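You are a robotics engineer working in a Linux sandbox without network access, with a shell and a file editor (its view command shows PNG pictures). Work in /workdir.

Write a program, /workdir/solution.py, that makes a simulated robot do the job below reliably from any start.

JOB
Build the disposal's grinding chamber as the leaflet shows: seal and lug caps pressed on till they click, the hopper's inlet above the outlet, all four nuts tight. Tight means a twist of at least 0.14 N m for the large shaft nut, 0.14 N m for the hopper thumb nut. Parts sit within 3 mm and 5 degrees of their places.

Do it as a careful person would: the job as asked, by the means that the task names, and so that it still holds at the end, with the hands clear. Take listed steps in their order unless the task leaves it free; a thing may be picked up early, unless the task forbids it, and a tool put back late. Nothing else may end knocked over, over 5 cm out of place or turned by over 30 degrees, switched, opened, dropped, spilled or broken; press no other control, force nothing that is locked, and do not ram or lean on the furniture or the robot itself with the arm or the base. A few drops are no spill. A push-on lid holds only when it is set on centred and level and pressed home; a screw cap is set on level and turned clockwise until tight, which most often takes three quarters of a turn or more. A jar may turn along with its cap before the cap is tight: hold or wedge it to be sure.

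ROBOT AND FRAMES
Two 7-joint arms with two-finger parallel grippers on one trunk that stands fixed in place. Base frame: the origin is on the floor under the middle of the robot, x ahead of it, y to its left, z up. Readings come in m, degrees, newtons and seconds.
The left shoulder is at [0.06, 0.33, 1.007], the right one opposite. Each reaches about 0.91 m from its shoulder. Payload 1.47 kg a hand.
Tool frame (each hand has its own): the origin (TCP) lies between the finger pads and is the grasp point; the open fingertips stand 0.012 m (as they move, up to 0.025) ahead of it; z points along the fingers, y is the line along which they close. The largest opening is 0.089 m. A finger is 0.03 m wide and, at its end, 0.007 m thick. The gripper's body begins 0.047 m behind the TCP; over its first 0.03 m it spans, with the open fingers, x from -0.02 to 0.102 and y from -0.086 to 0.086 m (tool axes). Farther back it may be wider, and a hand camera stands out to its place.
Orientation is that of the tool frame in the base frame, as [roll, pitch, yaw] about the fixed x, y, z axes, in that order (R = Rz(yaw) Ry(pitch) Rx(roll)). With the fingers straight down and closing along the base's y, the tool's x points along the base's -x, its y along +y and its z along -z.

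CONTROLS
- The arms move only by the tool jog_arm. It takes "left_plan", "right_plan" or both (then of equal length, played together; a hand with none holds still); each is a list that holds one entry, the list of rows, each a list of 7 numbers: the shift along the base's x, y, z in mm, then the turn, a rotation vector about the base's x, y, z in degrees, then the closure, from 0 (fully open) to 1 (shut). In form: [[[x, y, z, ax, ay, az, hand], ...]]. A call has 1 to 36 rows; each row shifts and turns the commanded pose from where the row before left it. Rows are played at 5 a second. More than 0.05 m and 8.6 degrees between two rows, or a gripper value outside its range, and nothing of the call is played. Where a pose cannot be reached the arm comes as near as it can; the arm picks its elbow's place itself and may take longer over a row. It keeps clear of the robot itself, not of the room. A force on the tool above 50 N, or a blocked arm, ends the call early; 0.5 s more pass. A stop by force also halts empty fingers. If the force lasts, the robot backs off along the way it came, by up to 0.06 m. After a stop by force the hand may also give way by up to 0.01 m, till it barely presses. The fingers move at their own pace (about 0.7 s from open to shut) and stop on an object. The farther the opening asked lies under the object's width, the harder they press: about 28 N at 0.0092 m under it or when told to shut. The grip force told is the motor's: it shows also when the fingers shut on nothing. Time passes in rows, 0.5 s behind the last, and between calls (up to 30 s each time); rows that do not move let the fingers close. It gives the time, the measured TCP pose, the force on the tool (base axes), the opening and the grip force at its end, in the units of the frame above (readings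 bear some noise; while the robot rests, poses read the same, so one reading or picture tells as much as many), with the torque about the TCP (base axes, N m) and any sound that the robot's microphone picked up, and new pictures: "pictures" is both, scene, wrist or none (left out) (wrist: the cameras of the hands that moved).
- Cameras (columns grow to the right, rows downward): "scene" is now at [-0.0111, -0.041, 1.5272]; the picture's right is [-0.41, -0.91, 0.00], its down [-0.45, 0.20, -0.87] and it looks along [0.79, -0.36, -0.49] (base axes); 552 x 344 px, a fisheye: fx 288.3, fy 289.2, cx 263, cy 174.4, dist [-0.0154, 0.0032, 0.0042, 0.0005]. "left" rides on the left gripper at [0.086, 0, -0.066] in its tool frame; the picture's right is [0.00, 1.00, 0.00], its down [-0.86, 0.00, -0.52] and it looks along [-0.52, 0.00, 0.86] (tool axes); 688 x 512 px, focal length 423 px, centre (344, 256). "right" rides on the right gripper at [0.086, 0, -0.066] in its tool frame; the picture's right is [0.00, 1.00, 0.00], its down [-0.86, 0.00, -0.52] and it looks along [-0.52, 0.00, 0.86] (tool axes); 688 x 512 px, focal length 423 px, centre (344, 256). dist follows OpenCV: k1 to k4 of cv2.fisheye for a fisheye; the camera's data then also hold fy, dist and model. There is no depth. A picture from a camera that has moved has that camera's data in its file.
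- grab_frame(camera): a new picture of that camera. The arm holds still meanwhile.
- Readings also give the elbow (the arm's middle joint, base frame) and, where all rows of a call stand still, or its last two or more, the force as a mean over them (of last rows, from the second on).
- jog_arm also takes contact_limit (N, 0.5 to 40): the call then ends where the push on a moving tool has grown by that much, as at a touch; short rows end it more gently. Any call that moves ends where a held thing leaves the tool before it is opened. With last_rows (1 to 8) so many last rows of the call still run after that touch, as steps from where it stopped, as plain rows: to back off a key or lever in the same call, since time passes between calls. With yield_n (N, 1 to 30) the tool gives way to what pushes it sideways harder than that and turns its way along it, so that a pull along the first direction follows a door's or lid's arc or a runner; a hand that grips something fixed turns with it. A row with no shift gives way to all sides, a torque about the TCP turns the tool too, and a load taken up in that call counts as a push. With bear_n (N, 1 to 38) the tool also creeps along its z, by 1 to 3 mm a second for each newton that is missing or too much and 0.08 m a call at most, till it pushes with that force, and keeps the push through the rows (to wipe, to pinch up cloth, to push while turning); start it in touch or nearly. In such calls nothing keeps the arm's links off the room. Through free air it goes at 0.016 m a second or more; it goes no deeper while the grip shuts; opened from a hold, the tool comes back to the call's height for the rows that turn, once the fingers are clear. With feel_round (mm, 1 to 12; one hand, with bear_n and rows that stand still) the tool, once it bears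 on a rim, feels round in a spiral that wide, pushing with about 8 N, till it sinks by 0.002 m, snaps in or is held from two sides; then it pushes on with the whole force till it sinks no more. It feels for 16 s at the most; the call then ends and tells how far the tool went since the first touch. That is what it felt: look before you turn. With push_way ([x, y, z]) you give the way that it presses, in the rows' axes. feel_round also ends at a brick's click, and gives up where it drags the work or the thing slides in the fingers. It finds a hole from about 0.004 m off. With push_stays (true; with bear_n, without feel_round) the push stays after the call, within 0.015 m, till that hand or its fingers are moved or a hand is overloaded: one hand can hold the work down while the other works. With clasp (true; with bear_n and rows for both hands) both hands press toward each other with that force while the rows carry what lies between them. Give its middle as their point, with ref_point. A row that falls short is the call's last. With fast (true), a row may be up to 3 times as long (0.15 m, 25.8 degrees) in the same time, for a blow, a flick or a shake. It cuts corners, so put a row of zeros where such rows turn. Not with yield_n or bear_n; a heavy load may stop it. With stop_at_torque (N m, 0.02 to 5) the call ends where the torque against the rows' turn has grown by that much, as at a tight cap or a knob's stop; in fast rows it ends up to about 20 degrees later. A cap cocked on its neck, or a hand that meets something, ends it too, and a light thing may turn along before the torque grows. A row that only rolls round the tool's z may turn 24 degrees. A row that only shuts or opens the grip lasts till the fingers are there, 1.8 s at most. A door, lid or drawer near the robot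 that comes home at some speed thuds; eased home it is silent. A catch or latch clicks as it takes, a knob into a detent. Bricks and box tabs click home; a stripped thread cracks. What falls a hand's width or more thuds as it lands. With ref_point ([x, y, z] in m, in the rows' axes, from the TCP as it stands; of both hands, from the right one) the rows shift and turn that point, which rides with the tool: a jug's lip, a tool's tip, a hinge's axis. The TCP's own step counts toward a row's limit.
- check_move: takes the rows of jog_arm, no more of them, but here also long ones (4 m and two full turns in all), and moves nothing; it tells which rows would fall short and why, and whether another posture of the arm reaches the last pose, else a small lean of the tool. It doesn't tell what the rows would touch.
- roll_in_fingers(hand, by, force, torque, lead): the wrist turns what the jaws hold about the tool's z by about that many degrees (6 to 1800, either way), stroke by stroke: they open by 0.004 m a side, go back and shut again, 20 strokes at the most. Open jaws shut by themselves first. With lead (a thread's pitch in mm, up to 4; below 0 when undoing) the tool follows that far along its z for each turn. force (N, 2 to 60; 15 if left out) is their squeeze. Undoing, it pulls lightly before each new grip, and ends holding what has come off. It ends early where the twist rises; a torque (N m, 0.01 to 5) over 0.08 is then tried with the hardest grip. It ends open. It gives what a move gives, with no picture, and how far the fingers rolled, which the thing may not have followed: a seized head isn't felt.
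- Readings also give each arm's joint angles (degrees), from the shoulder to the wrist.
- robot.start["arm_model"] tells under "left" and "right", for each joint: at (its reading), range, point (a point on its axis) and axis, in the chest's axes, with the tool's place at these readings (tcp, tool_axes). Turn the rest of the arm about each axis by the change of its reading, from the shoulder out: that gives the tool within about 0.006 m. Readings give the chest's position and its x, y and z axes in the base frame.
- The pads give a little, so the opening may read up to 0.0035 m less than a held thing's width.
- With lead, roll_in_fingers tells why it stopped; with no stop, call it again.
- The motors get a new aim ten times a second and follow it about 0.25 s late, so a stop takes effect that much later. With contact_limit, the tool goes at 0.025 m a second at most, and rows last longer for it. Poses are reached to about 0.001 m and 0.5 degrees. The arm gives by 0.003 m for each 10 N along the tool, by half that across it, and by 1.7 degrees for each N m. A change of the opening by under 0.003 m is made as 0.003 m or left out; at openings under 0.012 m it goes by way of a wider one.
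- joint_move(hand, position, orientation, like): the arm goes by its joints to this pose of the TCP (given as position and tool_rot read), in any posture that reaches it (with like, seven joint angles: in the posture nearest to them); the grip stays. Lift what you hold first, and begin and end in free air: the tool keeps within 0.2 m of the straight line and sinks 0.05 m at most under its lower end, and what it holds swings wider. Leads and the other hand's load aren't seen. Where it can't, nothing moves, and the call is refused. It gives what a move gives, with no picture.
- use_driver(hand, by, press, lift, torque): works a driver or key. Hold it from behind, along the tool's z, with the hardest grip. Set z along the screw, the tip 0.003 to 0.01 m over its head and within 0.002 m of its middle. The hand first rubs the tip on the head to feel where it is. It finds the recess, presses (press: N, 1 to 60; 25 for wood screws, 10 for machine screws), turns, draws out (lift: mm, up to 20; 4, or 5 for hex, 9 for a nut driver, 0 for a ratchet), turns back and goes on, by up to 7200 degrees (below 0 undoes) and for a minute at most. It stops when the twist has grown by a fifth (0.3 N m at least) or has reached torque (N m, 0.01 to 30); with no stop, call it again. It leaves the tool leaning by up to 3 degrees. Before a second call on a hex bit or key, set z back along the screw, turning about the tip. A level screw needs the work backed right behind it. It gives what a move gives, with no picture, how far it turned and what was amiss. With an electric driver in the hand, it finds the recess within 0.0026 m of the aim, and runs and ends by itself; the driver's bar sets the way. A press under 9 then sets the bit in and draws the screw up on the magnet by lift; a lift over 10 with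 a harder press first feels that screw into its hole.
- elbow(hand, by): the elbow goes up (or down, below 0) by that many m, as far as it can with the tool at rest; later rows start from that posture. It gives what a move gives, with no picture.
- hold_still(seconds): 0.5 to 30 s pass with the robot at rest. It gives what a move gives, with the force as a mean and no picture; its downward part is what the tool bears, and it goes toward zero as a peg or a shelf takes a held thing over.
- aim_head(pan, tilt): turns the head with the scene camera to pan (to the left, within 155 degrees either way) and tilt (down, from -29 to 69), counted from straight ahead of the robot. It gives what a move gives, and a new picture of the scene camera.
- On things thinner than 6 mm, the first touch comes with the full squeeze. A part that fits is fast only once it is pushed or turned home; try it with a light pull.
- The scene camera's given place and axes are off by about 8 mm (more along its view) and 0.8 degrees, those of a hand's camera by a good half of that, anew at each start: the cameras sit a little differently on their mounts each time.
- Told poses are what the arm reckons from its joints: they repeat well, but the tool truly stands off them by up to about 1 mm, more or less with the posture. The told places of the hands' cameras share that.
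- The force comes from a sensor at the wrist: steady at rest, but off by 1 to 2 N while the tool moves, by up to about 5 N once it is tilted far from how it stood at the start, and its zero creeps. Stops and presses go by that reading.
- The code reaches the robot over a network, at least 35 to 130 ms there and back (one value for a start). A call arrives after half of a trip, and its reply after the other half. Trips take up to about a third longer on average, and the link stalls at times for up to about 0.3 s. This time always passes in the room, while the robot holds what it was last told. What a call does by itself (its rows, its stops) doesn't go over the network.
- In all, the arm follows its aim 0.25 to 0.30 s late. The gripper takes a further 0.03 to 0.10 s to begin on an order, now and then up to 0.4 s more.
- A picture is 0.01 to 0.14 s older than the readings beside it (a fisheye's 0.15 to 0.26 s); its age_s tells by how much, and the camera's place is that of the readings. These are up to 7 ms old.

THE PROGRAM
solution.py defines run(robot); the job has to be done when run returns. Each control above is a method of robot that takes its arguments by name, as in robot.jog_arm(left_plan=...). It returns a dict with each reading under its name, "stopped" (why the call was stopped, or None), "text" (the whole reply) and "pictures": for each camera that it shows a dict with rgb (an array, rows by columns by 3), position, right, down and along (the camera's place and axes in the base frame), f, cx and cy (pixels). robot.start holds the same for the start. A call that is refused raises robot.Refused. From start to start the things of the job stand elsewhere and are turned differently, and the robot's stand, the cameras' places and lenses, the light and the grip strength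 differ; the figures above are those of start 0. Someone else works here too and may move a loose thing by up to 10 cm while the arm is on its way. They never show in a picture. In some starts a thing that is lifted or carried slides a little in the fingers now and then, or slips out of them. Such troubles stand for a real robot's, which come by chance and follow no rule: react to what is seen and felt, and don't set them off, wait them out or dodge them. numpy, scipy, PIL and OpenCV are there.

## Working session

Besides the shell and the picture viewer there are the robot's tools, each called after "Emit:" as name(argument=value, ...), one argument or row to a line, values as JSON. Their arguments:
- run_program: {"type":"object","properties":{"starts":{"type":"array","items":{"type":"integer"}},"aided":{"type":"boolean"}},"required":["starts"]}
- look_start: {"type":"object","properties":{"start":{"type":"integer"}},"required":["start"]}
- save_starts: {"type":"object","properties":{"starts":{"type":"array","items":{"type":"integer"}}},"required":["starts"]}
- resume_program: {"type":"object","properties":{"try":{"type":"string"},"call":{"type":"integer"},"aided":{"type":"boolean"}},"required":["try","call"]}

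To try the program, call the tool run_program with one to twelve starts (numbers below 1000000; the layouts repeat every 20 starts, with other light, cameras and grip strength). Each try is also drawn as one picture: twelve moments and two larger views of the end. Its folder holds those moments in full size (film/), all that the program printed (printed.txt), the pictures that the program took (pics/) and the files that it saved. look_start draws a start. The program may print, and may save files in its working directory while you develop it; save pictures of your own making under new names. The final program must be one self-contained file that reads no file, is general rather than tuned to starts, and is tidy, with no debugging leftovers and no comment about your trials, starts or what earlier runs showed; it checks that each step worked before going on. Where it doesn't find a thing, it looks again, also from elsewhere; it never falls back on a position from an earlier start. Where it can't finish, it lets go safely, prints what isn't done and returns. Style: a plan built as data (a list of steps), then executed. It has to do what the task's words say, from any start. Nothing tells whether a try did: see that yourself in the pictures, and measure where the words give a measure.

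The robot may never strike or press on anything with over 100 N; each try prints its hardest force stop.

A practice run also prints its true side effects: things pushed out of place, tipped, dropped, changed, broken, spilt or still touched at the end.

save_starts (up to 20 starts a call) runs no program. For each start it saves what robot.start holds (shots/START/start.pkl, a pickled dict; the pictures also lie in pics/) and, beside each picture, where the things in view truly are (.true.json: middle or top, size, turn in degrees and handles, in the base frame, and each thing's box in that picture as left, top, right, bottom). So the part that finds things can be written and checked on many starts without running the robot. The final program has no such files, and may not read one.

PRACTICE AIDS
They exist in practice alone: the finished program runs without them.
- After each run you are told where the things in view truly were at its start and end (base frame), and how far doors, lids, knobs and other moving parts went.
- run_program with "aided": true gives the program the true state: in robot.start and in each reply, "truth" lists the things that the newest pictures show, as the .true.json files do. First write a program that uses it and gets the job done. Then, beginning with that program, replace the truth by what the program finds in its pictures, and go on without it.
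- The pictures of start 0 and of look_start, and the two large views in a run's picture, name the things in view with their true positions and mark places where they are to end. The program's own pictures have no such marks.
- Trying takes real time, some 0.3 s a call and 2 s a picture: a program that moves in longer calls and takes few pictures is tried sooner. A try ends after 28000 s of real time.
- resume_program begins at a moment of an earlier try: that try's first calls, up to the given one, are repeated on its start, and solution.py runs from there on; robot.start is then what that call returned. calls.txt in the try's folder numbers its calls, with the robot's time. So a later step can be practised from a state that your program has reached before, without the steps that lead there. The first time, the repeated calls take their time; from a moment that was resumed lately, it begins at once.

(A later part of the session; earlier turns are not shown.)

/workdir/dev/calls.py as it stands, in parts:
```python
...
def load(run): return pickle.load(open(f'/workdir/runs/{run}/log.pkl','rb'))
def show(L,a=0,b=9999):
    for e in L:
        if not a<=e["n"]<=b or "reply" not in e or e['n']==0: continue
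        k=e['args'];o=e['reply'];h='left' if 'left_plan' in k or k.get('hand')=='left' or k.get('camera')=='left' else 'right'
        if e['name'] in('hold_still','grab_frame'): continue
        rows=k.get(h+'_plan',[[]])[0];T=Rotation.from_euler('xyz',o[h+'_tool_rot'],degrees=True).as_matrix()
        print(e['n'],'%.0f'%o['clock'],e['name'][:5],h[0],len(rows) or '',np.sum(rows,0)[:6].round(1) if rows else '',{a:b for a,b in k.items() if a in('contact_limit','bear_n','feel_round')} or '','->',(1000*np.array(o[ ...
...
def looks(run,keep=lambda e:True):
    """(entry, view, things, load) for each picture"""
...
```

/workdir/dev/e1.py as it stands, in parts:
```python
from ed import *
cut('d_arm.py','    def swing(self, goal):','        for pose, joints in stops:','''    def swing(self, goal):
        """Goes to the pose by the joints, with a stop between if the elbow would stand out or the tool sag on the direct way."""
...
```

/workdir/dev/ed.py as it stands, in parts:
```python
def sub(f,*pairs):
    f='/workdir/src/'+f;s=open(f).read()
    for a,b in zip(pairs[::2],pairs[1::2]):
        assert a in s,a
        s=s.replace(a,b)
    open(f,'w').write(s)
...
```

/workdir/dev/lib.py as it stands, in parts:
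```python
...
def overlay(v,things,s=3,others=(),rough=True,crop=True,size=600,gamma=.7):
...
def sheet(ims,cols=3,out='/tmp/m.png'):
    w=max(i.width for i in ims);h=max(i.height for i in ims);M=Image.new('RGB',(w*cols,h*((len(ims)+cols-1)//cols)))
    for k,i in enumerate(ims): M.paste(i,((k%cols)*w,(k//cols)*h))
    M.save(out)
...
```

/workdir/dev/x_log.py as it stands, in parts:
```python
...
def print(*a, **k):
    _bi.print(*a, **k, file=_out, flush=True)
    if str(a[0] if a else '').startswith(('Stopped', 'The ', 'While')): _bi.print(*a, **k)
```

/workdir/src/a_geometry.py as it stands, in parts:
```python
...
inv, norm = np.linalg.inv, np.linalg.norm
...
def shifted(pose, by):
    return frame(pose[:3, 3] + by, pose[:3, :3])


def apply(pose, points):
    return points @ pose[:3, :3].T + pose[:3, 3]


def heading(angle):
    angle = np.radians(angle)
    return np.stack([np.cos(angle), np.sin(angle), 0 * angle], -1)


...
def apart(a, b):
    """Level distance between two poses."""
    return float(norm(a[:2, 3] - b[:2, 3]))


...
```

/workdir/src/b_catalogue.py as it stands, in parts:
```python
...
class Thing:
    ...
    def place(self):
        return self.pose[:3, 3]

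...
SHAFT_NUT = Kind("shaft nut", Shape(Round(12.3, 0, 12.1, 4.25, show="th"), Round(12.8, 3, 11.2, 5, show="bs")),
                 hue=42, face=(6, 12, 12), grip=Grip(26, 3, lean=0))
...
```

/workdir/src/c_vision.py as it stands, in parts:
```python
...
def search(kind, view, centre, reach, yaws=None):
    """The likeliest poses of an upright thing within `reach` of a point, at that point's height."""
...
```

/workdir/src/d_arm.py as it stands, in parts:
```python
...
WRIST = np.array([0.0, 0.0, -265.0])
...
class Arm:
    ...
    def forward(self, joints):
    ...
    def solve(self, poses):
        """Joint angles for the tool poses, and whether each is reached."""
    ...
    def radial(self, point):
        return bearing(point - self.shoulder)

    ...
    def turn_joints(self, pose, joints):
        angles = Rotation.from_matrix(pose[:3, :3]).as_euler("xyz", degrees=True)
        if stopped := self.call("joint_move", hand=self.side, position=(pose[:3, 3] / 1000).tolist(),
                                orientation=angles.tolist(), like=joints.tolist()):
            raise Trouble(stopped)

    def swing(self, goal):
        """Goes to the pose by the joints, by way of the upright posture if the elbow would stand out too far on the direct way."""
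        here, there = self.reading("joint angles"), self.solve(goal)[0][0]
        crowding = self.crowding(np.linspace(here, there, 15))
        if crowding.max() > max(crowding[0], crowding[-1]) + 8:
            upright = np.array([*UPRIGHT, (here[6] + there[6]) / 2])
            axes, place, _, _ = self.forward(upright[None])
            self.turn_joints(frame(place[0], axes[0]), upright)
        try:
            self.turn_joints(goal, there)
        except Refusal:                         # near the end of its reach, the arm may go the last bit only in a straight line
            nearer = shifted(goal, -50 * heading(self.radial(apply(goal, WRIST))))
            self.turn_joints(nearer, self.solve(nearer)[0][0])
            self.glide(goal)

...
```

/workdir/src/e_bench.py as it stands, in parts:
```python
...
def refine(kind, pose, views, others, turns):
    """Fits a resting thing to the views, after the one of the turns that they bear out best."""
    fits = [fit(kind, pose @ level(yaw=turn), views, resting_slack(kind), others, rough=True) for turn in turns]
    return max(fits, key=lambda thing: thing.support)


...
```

Emit:
resume_program(
  try="044_start141",
  call=84,
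)

```text
start 141: the program ran to its end; ended at 1697 s after 825 calls; force stops 0; side effects: none; picture: runs/052_start141/film.png
truly, at the start (base frame, m): compact disposal motor middle [0.447, -0.023, 0.825], turned -93.0 degrees; shaft spacer middle [0.288, -0.281, 0.749], turned -90.0 degrees; flywheel middle [0.506, -0.374, 0.754], turned -90.0 degrees; swivel lug middle [0.347, -0.229, 0.748], turned -90.0 degrees; swivel lug middle [0.346, -0.285, 0.748], turned -90.0 degrees; grind ring middle [0.503, -0.252, 0.762], turned -90.0 degrees; body gasket middle [0.375, 0.305, 0.756], turned -92.0 degrees; hopper middle [0.525, 0.247, 0.796], turned -92.0 degrees; shaft seal middle [0.289, -0.225, 0.748], turned -90.0 degrees; large shaft nut middle [0.288, -0.337, 0.75], turned -90.0 degrees; lug cap middle [0.346, -0.394, 0.749], turned -90.0 degrees; hopper thumb nut middle [0.288, -0.393, 0.75], turned -90.0 degrees; hopper thumb nut middle [0.404, -0.282, 0.75], turned -90.0 degrees; hopper thumb nut middle [0.404, -0.338, 0.75], turned -90.0 degrees; flywheel tray middle [0.406, -0.31, 0.745], turned -90.0 degrees; grinding chamber leaflet middle [0.725, -0.266, 0.873], turned -97.0 degrees
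truly, at the end (base frame, m): compact disposal motor middle [0.447, -0.023, 0.825], turned -93.0 degrees; flywheel middle [0.445, -0.023, 0.89], turned -93.0 degrees; swivel lug middle [0.347, -0.229, 0.748], turned -90.0 degrees; swivel lug middle [0.346, -0.285, 0.748], turned -90.0 degrees; grind ring middle [0.503, -0.252, 0.762], turned -90.0 degrees; body gasket middle [0.375, 0.305, 0.756], turned -92.0 degrees; hopper middle [0.525, 0.247, 0.796], turned -92.0 degrees; large shaft nut middle [0.312, -0.318, 0.75], turned -87.0 degrees; lug cap middle [0.352, -0.35, 0.751], turned -92.0 degrees; lug cap middle [0.346, -0.394, 0.749], turned -90.0 degrees; hopper thumb nut middle [0.288, -0.393, 0.75], turned -90.0 degrees; hopper thumb nut middle [0.397, -0.28, 0.75], turned -111.0 degrees; hopper thumb nut middle [0.404, -0.338, 0.75], turned -90.0 degrees; flywheel tray middle [0.406, -0.31, 0.745], turned -90.0 degrees; hopper tray middle [0.463, 0.267, 0.746], turned -92.0 degrees
While Trouble('the shaft nut is no longer where it was')
While Refusal('joint_move was refused: it found no way there; nothing moved')
Stopped while fitting a shaft nut: min() iterable argument is empty.
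```

```bash
cd /workdir/dev; grep -v "spot\|PICK\|grip\|firm\|track" ../runs/052_start141/out.txt | cut -c1-170
```

```text
TIP thumb nut 2 right [431. 177. 744.] -105 [ 393. -281.  744.] -75 34 78
  search 0 0 0 1 [ 97. -22.  -0.] 0.68
  inspect 2 [0.29, 0.36, 0.31]
  search 0 0 0 1 [137.  86.  -0.] 0.67
  inspect 2 [0.31, 0.32, 0.32]
  search 0 0 0 0 [11. -1.  0.] 0.63
  inspect 2 [0.47, 0.75, 0.45]
TIP thumb nut 1 right [431. 177. 744.] -105 [ 393. -281.  744.] -75 32 221
RETRIEVE thumb nut 2 133
  search 0 0 0 2 [13.  4.  0.] 0.87
  inspect 2 [0.51, 0.37, 0.76]
TIP thumb nut 2 right [431. 177. 744.] -105 [ 393. -281.  744.] -75 34 78
  search 0 0 0 1 [ 96. -22.  -0.] 0.72
  inspect 2 [0.27, 0.35, 0.3]
  search 0 0 0 0 [11. -5.  0.] 0.7
  inspect 2 [0.43, 0.69, 0.42]
TIP thumb nut 1 right [431. 177. 744.] -105 [ 393. -281.  744.] -75 32 221
  search 0 0 0 0 [13.  4. -0.] 0.93
  inspect 2 [0.89, 0.37, 0.42]
DONE True 281
TIP shaft nut 2 right [401. 178. 744.] -105 [ 288. -341.  744.] -90 32 75
While Trouble('the shaft nut is no longer where it was')
TIP shaft seal 2 right [387. 194. 744.] -90 [ 288. -221.  744.] 0 23 31
  search 0 0 0 1 [-6. 10. -0.] 0.98
  inspect 2 [0.28, 0.8, 0.28]
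TIP shaft seal 1 right [372. 194. 744.] -90 [ 422. -401.  744.] -45 21 93
RETRIEVE shaft seal 2 404
  search 0 0 0 2 [14. 15. -0.] 0.86
  inspect 2 [0.59, 0.29, 0.92]
TIP shaft seal 2 right [417. 193. 744.] -90 [ 422. -401.  744.] -75 23 31
  search 0 0 0 1 [ 8.  7. -0.] 0.97
  inspect 2 [0.18, 0.83, 0.22]
TIP shaft seal 1 right [417. 193. 744.] -90 [ 422. -401.  744.] -45 21 93
  search 0 0 0 0 [14. 15.  0.] 0.91
  inspect 2 [0.92, 0.32, 0.87]
DONE True 543
TIP lug cap 2 right [431. 177. 744.] -105 [ 348. -341.  744.] -90 41 73
While Refusal('joint_move was refused: it found no way there; nothing moved')
TIP shaft spacer 2 right [386. 179. 744.] -105 [ 288. -281.  744.] -75 30 62
RETRIEVE shaft spacer 1 646
  search 0 0 0 1 [ 8.  4. -0.] 0.81
  inspect 2 [0.32, 0.82]
TIP shaft spacer 1 right [386. 179. 744.] -105 [ 408. -221.  744.] -90 30 97
  search 0 0 0 0 [18.  1. -0.] 0.98
  inspect 2 [0.86, 0.33]
DONE True 723
  down [-0.3  0.2  1.1] 1
  press 0 True 10.0 2
  CONFIRM  [0.1 0.  0.7] 0.0  0.92
  down [ 0.   0.2 26.7] 1
  again [ 0.   0.2 26.7] 1
  FELT [-0.2 -0.  -0.5] [-0.2 -0.1  1.1]
  CONFIRM  [-0.2 -0.  -0.2] -0.0  0.78
  down [ 0.2 -0.1  0.4] -1
  CONFIRM  [0.4 0.  0.6] 0.2  0.8
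#7@819 Stopped while fitting a shaft nut: min() iterable argument is empty.
Not done: fitting a shaft nut; fitting a swivel lug; fitting a swivel lug; fitting a lug cap; fitting a lug cap; truing up the flywheel and its lugs; fitting a grind ring
```

```bash
cd /workdir/dev; grep -n -A9 "TIP shaft nut\|TIP lug cap" ../runs/052_start141/out.txt | cut -c1-170; python3 - <<'E'
from calls import *
L=load('052_start141');r=type('R',(),{})();r.start=pickle.load(open('/workdir/shots/1/start.pkl','rb'));arm=Arm(r,'right')
for i,e in enumerate(L):
    if e['name']=='joint_move' and 'reply' not in e:
        o=[x for x in L[:i] if 'reply' in x and 'right_joint angles' in x['reply']][-1]['reply'];q0=o['right_joint angles'];W=np.linspace(q0,e['args']['like'],15)
        A,P,_,_=arm.forward(W);d=P[-1]-P[0];print(e['n'],np.round(q0),np.round(e['args']['like']),P[0].round(),P[-1].round(),'sag',round(min(P[0,2],P[-1,2])-P[:,2].min()),'off',round(norm(np.cross(P-P[0],d/norm(d)),axis=1).max()))
show(L,281,312)
E
```

```text
53:TIP shaft nut 2 right [401. 178. 744.] -105 [ 288. -341.  744.] -90 32 75
54-PICK shaft nut right cost 0.5 lean 0 az -15 684.8
55-  spot [-0.15  0.07  0.06] 0.0 0.88
56-While Trouble('the shaft nut is no longer where it was')
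57-TIP shaft seal 2 right [387. 194. 744.] -90 [ 288. -221.  744.] 0 23 31
58-PICK shaft seal right cost 0.7 lean 0 az 0 729.2
59-  spot [ 0.2  -0.08  0.03] 0.0 0.97
60-  spot [-0.14 -0.25  0.19] 0.0 0.9
61-  grip 33.6 5.1 [-0.5 -0.3  3.2]
62-PICK shaft seal right cost 0 lean 42 az 0 770.9
--
103:TIP lug cap 2 right [431. 177. 744.] -105 [ 348. -341.  744.] -90 41 73
104-PICK lug cap right cost 1.1 lean 0 az 0 1202.4
105-  spot [-0.12  0.03  0.02] 0.0 0.81
106-  spot [ 0.35 -0.27 -0.12] -0.0 0.82
107-  grip 14.9 28.1 [-0.1  0.2  0.4]
108-PICK lug cap right cost 0 lean 42 az -15 1264.2
109-  spot [0.03 1.7  0.01] 0.0 0.81
110-  spot [-0.02 -0.29 -0.02] -0.0 0.98
111-  grip 14.9 28.2 [0.8 1.1 1. ]
112-While Refusal('joint_move was refused: it found no way there; nothing moved')
594 [ -4.  -1.   2. 116.  -1. 101.  -1.] [-52. -84.  20. 155.  37.  87. -39.] [ 372. -340.  985.] [ 296. -339. 1058.] sag 0 off 19
595 [ -4.  -1.   2. 116.  -1. 101.  -1.] [-72. -99.  20. 156.  45. 105. -55.] [ 372. -340.  985.] [ 275. -325. 1050.] sag 0 off 33
648 [ -6. -13.  18. 127.   1. 100.  -5.] [-61. -91.  20. 151.  41. 108. -55.] [ 309. -275.  985.] [ 265. -286. 1061.] sag 0 off 10
282 706 jog_a r 8 [  0.    0.  154.5   0.    0.    0. ]  -> [ 387.  -268.1  980.8] az-51 w30.0 F [-0.2 -0.3  0.6] M-0.01 
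283 708 joint r    -> [ 288.5 -336.8  980.8] az-15 w30.0 F [0.2 0.  0. ] M-0.02 
284 709 jog_a r 1 [0. 0. 0. 0. 0. 0.]  -> [ 288.6 -336.7  980.8] az-15 w36.0 F [0.5 0.  0.3] M-0.01 
287 713 jog_a r 8 [  -0.3   -0.5 -169.1    0.1   -0.     0.1]  -> [ 287.8 -337.8  812.4] az-15 w36.0 F [-0.1  0.1  0.5] M-0.01 
288 714 jog_a r 5 [  0.5   0.6 -17.5   0.1  -0.1   0.1] {'contact_limit': 4.0} -> [ 288.8 -337.3  794.9] az-15 w36.0 F [0.5 0.4 0.2] M-0.01 
292 718 jog_a r 1 [0. 0. 0. 0. 0. 0.]  -> [ 288.5 -337.2  794.7] az-15 w43.9 F [-0.2 -0.3  0.2] M-0.01 
293 726 jog_a r 36 [  0.    0.  141.6   0.    0.    0. ] {'contact_limit': 9} -> [ 288.4 -337.2  935.6] az-15 w43.9 F [ 0.   0.4 -0.4] M-0.01 
294 729 jog_a r 11 [ 0.   0.  43.3  0.   0.   0. ] {'contact_limit': 9} -> [ 288.7 -337.6  977.6] az-15 w43.9 F [-0.1  0.2 -0.1] M-0.02 
295 735 joint r    -> [ 288.6 -224.   980.2] az0 w43.9 F [0.1 0.4 0.3] M-0.01 
296 736 jog_a r 1 [0. 0. 0. 0. 0. 0.]  -> [ 288.6 -224.4  980. ] az0 w46.8 F [0.1 0.2 0. ] M-0.02 
299 741 jog_a r 8 [   0.4   -0.8 -170.3    0.1   -0.2   -0.1]  -> [ 288.6 -225.6  810. ] az0 w46.8 F [0.6 0.2 0.4] M-0.01 
300 742 jog_a r 5 [  0.4   0.4 -19.   -0.1  -0.   -0.1] {'contact_limit': 4.0} -> [ 288.4 -225.5  790.1] az0 w46.8 F [0.2 0.1 0.6] M-0.01 
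303 746 jog_a r 3 [ 0.1 -0.  -9.2 -0.1  0.1 -0. ] {'contact_limit': 4.0} -> [ 289.  -225.4  781.2] az0 w46.8 F [0.2 0.5 0.2] M-0.01 
304 748 jog_a r 6 [ -0.2  -0.  -11.3  -0.1   0.1  -0. ] {'contact_limit': 4.0} -> [ 289.2 -225.4  770.1] az0 w46.8 F [-0.1 -0.3  0.1] M-0.01 
305 749 jog_a r 1 [0. 0. 0. 0. 0. 0.]  -> [ 289.3 -225.4  770.3] az0 w33.6 F [-0.4 -0.6  3.6] M-0.01 
309 753 jog_a r 4 [ 0.  0. 40.  0.  0.  0.]  -> [ 289.2 -225.4  809.8] az0 w33.6 F [ 0.   0.  -0.1] M-0.01 
312 756 jog_a r 8 [  0.    0.  172.8   0.    0.    0. ]  -> [ 288.4 -225.8  983.1] az0 w33.6 F [0.1 0.1 0.4] M-0.02 
```

```bash
cd /workdir/dev; cat > t27.py <<'E'
from calls import *
ims=[]
for e,v,T,ld in looks('052_start141',lambda e:e['n'] in (286,290)):
    t=[t for t in T if t.kind is SHAFT_NUT][0];oth=[o for o in T if o is not t]
    P=search(SHAFT_NUT,v,t.place,8,np.zeros(5));print(e['n'],t.place,len(P))
    R=[refine(SHAFT_NUT,p,[v],oth,(0,)) for p in P];print([(round(r.score,2),(r.place-t.place).round(1).tolist()) for r in R[:5]])
    print([(o.kind.name,o.place.round()) for o in oth if apart(o.pose,t.pose)<70])
    ims.append(overlay(v,[t],2,crop=False,size=700))
sheet(ims,2)
E
python3 t27.py
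```

```text
286 [ 288.41 -337.23  743.82] 14
[(0.85, [-0.1, 0.1, 0.0]), (0.48, [1.2, -3.0, -0.0]), (0.86, [-0.1, 0.1, 0.0]), (0.54, [2.3, -4.7, -0.0]), (0.87, [-0.2, 0.1, -0.0])]
[('shaft spacer', array([ 289., -281.,  744.])), ('lug cap', array([ 346., -338.,  744.])), ('thumb nut', array([ 288., -393.,  744.]))]
290 [ 288.26 -337.15  743.88] 9
[(0.2, [6.3, 1.5, 0.0]), (0.16, [1.6, 7.4, -0.0]), (0.18, [4.1, 3.6, 0.0]), (0.14, [6.0, 2.6, -0.0]), (0.13, [8.2, -1.9, -0.0])]
[('shaft spacer', array([ 289., -281.,  744.])), ('lug cap', array([ 346., -338.,  744.])), ('thumb nut', array([ 288., -393.,  744.]))]
```

View /tmp/m.png

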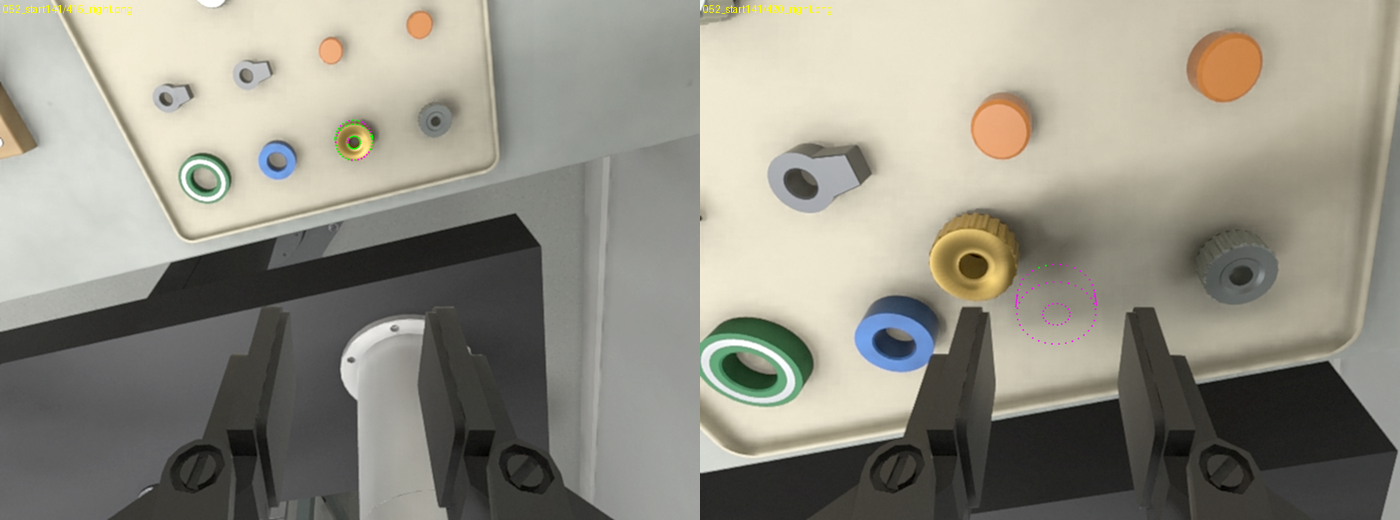

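```bash
cd /workdir/dev; python3 - <<'E'
from ed import *
sub('d_arm.py','''        except Refusal:                         # near the end of its reach, the arm may go the last bit only in a straight line
            nearer = shifted(goal, -50 * heading(self.radial(apply(goal, WRIST))))
            self.turn_joints(nearer, self.solve(nearer)[0][0])
''','''        except Refusal:                         # stretched out or folded up, the arm may go the last bit only in a straight line
            easier = shifted(goal, (60 if there[3] > 100 else -50) * heading(self.radial(apply(goal, WRIST))))
            self.turn_joints(easier, self.solve(easier)[0][0])
''')
E
export OMP_NUM_THREADS=1; (python3 mock.py 0 1 2 3 4 5 6 7 8 9 > /tmp/a.txt 2>&1 & python3 mock.py 10 11 12 13 14 15 17 18 19 > /tmp/b.txt 2>&1; wait); cat /tmp/a.txt /tmp/b.txt | grep -v '^$' | sed -E 's/[a-z]+:[lr]-?[0-9]+\/[0-9]+ //g; s/~[0-9]+ //g' | cut -c1-260; python3 build.py x_log.py
```

```text
== 0 [ 666. -132.] -97 [  18. -281.] [ 15. 295.] DRAW [-40.  -1.   0.] 8.0;    UNREACHABLE left [ 623.11 -131.4  1046.58] [41. 53.  0. 30. -5. 84. 19.];    UNREACHABLE left [ 623.11 -131.4  1046.58] [41. 53.  0. 30. -5. 84. 19.]; RETURN [40.   0.6  0. ] -97.0;
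== 1 [446. -23.] -93 [ -40. -287.] [ 18. 289.] 10 s elbow -521 ups 17
== 2 [672.   6.] -89 [   8. -306.] [ 33. 257.] DRAW [-86. -51.  -0.] 8.0; RETURN [86.2 50.8  0. ] -89.0;    lean right 61 0 41 2.0; 9 s elbow -520 ups 4
== 3 [678. -68.] -95 [  13. -286.] [ 50. 278.] DRAW [-68. -15.   0.] 8.0; RETURN [68.4 14.9  0. ] -95.0;    lean right 63 10 35 11.0; 7 s elbow -518 ups 4
== 4 [674. -76.] 103 [  54. -289.] [ 74. 274.] DRAW [-43. -14.   0.] 8.0;    UNREACHABLE left [ 630.08  -88.34 1045.57] [37. 52.  0. 30. -1. 89.  4.];    UNREACHABLE left [ 630.08  -88.34 1045.57] [37. 52.  0. 30. -1. 89.  4.]; RETURN [42.9 13.6  0. ] 103.0;  
== 5 [ 618. -118.] -8 [  68. -293.] [ 91. 271.] 6 s elbow -519 ups 4
== 6 [ 518. -473.] -54 [-177. -202.] [246. 154.] 6 s elbow -551 ups 7
== 7 [ 612. -136.] 9 [  83. -280.] [ 76. 285.] 7 s elbow -514 ups 4
== 8 [453.  -6.] -92 [ -22. -321.] [ -8. 270.] 7 s elbow -526 ups 19
== 9 [ 732. -107.] -85 [ -10. -320.] [  4. 264.] DRAW [-113.  -19.    0.] 8.0; RETURN [113.4  19.3   0. ] -85.0;    lean right 63 10 30 11.0; 8 s elbow -514 ups 5
== 10 [687. -76.] -96 [  -7. -266.] [ 26. 278.] DRAW [-71. -23.   0.] 8.0; RETURN [71.5 22.8  0. ] -96.0;    lean right 61 0 32 1.0; 12 s elbow -568 ups 4
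== 11 [662. -14.] -107 [  18. -330.] [ 24. 270.] DRAW [-62. -19.   0.] 8.0; RETURN [62.2 18.8  0. ] -107.0;    lean right 63 10 39 11.0; 9 s elbow -525 ups 4
== 12 [687. -79.] -12 [  30. -275.] [ 56. 295.] DRAW [-49. -10.   0.] 8.0; RETURN [49.   9.9  0. ] -12.0;    lean right 63 10 38 11.0; 8 s elbow -502 ups 4
== 13 [700. -21.] 17 [  19. -270.] [ 43. 286.] DRAW [-103.  -19.    0.] 8.0; RETURN [103.3  18.7   0. ] 17.0;    lean right 69 20 44 21.0; 8 s elbow -533 ups 3
== 14 [716. -27.] -167 [ -58. -272.] [ -7. 284.] DRAW [-145.  -10.    0.] 8.0; RETURN [144.7   9.8   0. ] -167.0;    lean right 59 0 53 15.0; 11 s elbow -525 ups 4
== 15 [677. -61.] 8 [ -13. -278.] [  8. 266.] DRAW [-60.  -7.   0.] 8.0; RETURN [59.6  7.1  0. ] 8.0;    lean right 69 20 45 21.0; 9 s elbow -527 ups 4
== 17 [684. -34.] 86 [  44. -301.] [ 89. 268.] DRAW [-84. -32.   0.] 8.0; RETURN [83.9 32.5  0. ] 86.0;    lean right 61 0 32 1.0; 20 s elbow -496 ups 5
== 18 [ 660. -132.] -90 [  21. -267.] [ 35. 278.] DRAW [-38. -13.   0.] 8.0; RETURN [37.9 12.8  0. ] -90.0;    lean right 61 0 31 1.0; 7 s elbow -523 ups 5
== 19 [ 632. -129.] -77 [ -14. -292.] [ 21. 293.] DRAW [-15.   1.   0.] 8.0; 7 s elbow -529 ups 7
```

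```bash
cd /workdir/dev; export OMP_NUM_THREADS=1; H=530 python3 mock.py 10 6 13 2>&1 | sed -E 's/[a-z]+:[lr]-?[0-9]+\/[0-9]+ //g; s/~[0-9]+ //g' | cut -c1-260; python3 - <<'E'
from calls import *
r=type('R',(),{})()
for run in ('035_start70','035_start66','038_start113','044_start126'):
    L=load(run);r.start=pickle.load(open(f'/workdir/shots/{int(run.split("start")[1])%20}/start.pkl','rb'));arm=Arm(r,'right')
    E=[e for e in L if 'reply' in e and 'right_joint angles' in e['reply']];Q=np.array([e['reply']['right_joint angles'] for e in E]);_,_,ax,pv=arm.forward(Q);H=pv[:,3]-190*ax[:,3];y=np.where(H[:,2]>1100,H[:,1],0);i=y.argmin();print(run,E[i]['n'],H[i].round(),Q[i].round())
E
```

```text
== 10 [687. -76.] -96 [  -7. -266.] [ 26. 278.] DRAW [-71. -23.   0.] 8.0; 
  HOUSE [  56. -568. 1268.] 0 [  33.  -28.  -15.  126.   -7.   81. -159.] [ 37.  52. -35.  46.  27.  88. -95.] [[393.0, -246.0, 1064.0], [687.0, -76.0, 968.0]]RETURN [71.5 22.8  0. ] -96.0;    lean right 61 0 32 1.0; 11 s elbow -568 ups 4

== 6 [ 518. -473.] -54 [-177. -202.] [246. 154.] 
  HOUSE [  47. -531. 1297.] 5 [-14.   1.  -4. 113.   0.  66.   7.] [-26.  19. -35.  94.  11.  71.  40.] [[518.0, -473.0, 981.0], [371.0, -790.0, 981.0]]
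  HOUSE [  43. -530. 1297.] 18 [-26.  19. -35.  93.  11.  71.  41.] [-14.   1.  -3. 112.   0.  67.   7.] [[371.0, -790.0, 987.0], [518.0, -473.0, 987.0]]
  HOUSE [ 119. -534. 1289.] 17 [  0.   0.  45.  98.   0.  82. -37.] [ -8.  19. -35.  94.  11.  71.  13.] [[398.0, 8.0, 1082.0], [496.0, -673.0, 983.0]]
  HOUSE [  65. -531. 1297.] 15 [ -9.  18. -35.  91.  11.  74.  14.] [-12.  -0.   1. 111.  -0.  70.  -2.] [[496.0, -673.0, 1007.0], [526.0, -422.0, 1007.0]]8 s elbow -551 ups 7

== 13 [700. -21.] 17 [  19. -270.] [ 43. 286.] DRAW [-103.  -19.    0.] 8.0; 
  HOUSE [  52. -533. 1296.] 0 [  21.  -28.    4.  116.    2.   92. -155.] [ 33.  58. -35.  34.  39.  89. -71.] [[348.0, -182.0, 1132.0], [700.0, -25.0, 970.0]]RETURN [103.3  18.7   0. ] 17.0;    lean right 69 20 44 21.0; 12 s elbow -533 ups 3
035_start70 0 [  50. -564. 1271.] [  30.  -28.  -13.  124.   -6.   83. -160.]
035_start66 419 [ -12. -566. 1260.] [-64.  16.  17. 134.  -9.  31.  20.]
038_start113 32 [ 117. -519. 1300.] [ 22.  -1. -19. 127.  -1.  29.   1.]
044_start126 525 [ -12. -566. 1260.] [-64.  16.  17. 135.  -9.  30.  20.]
```

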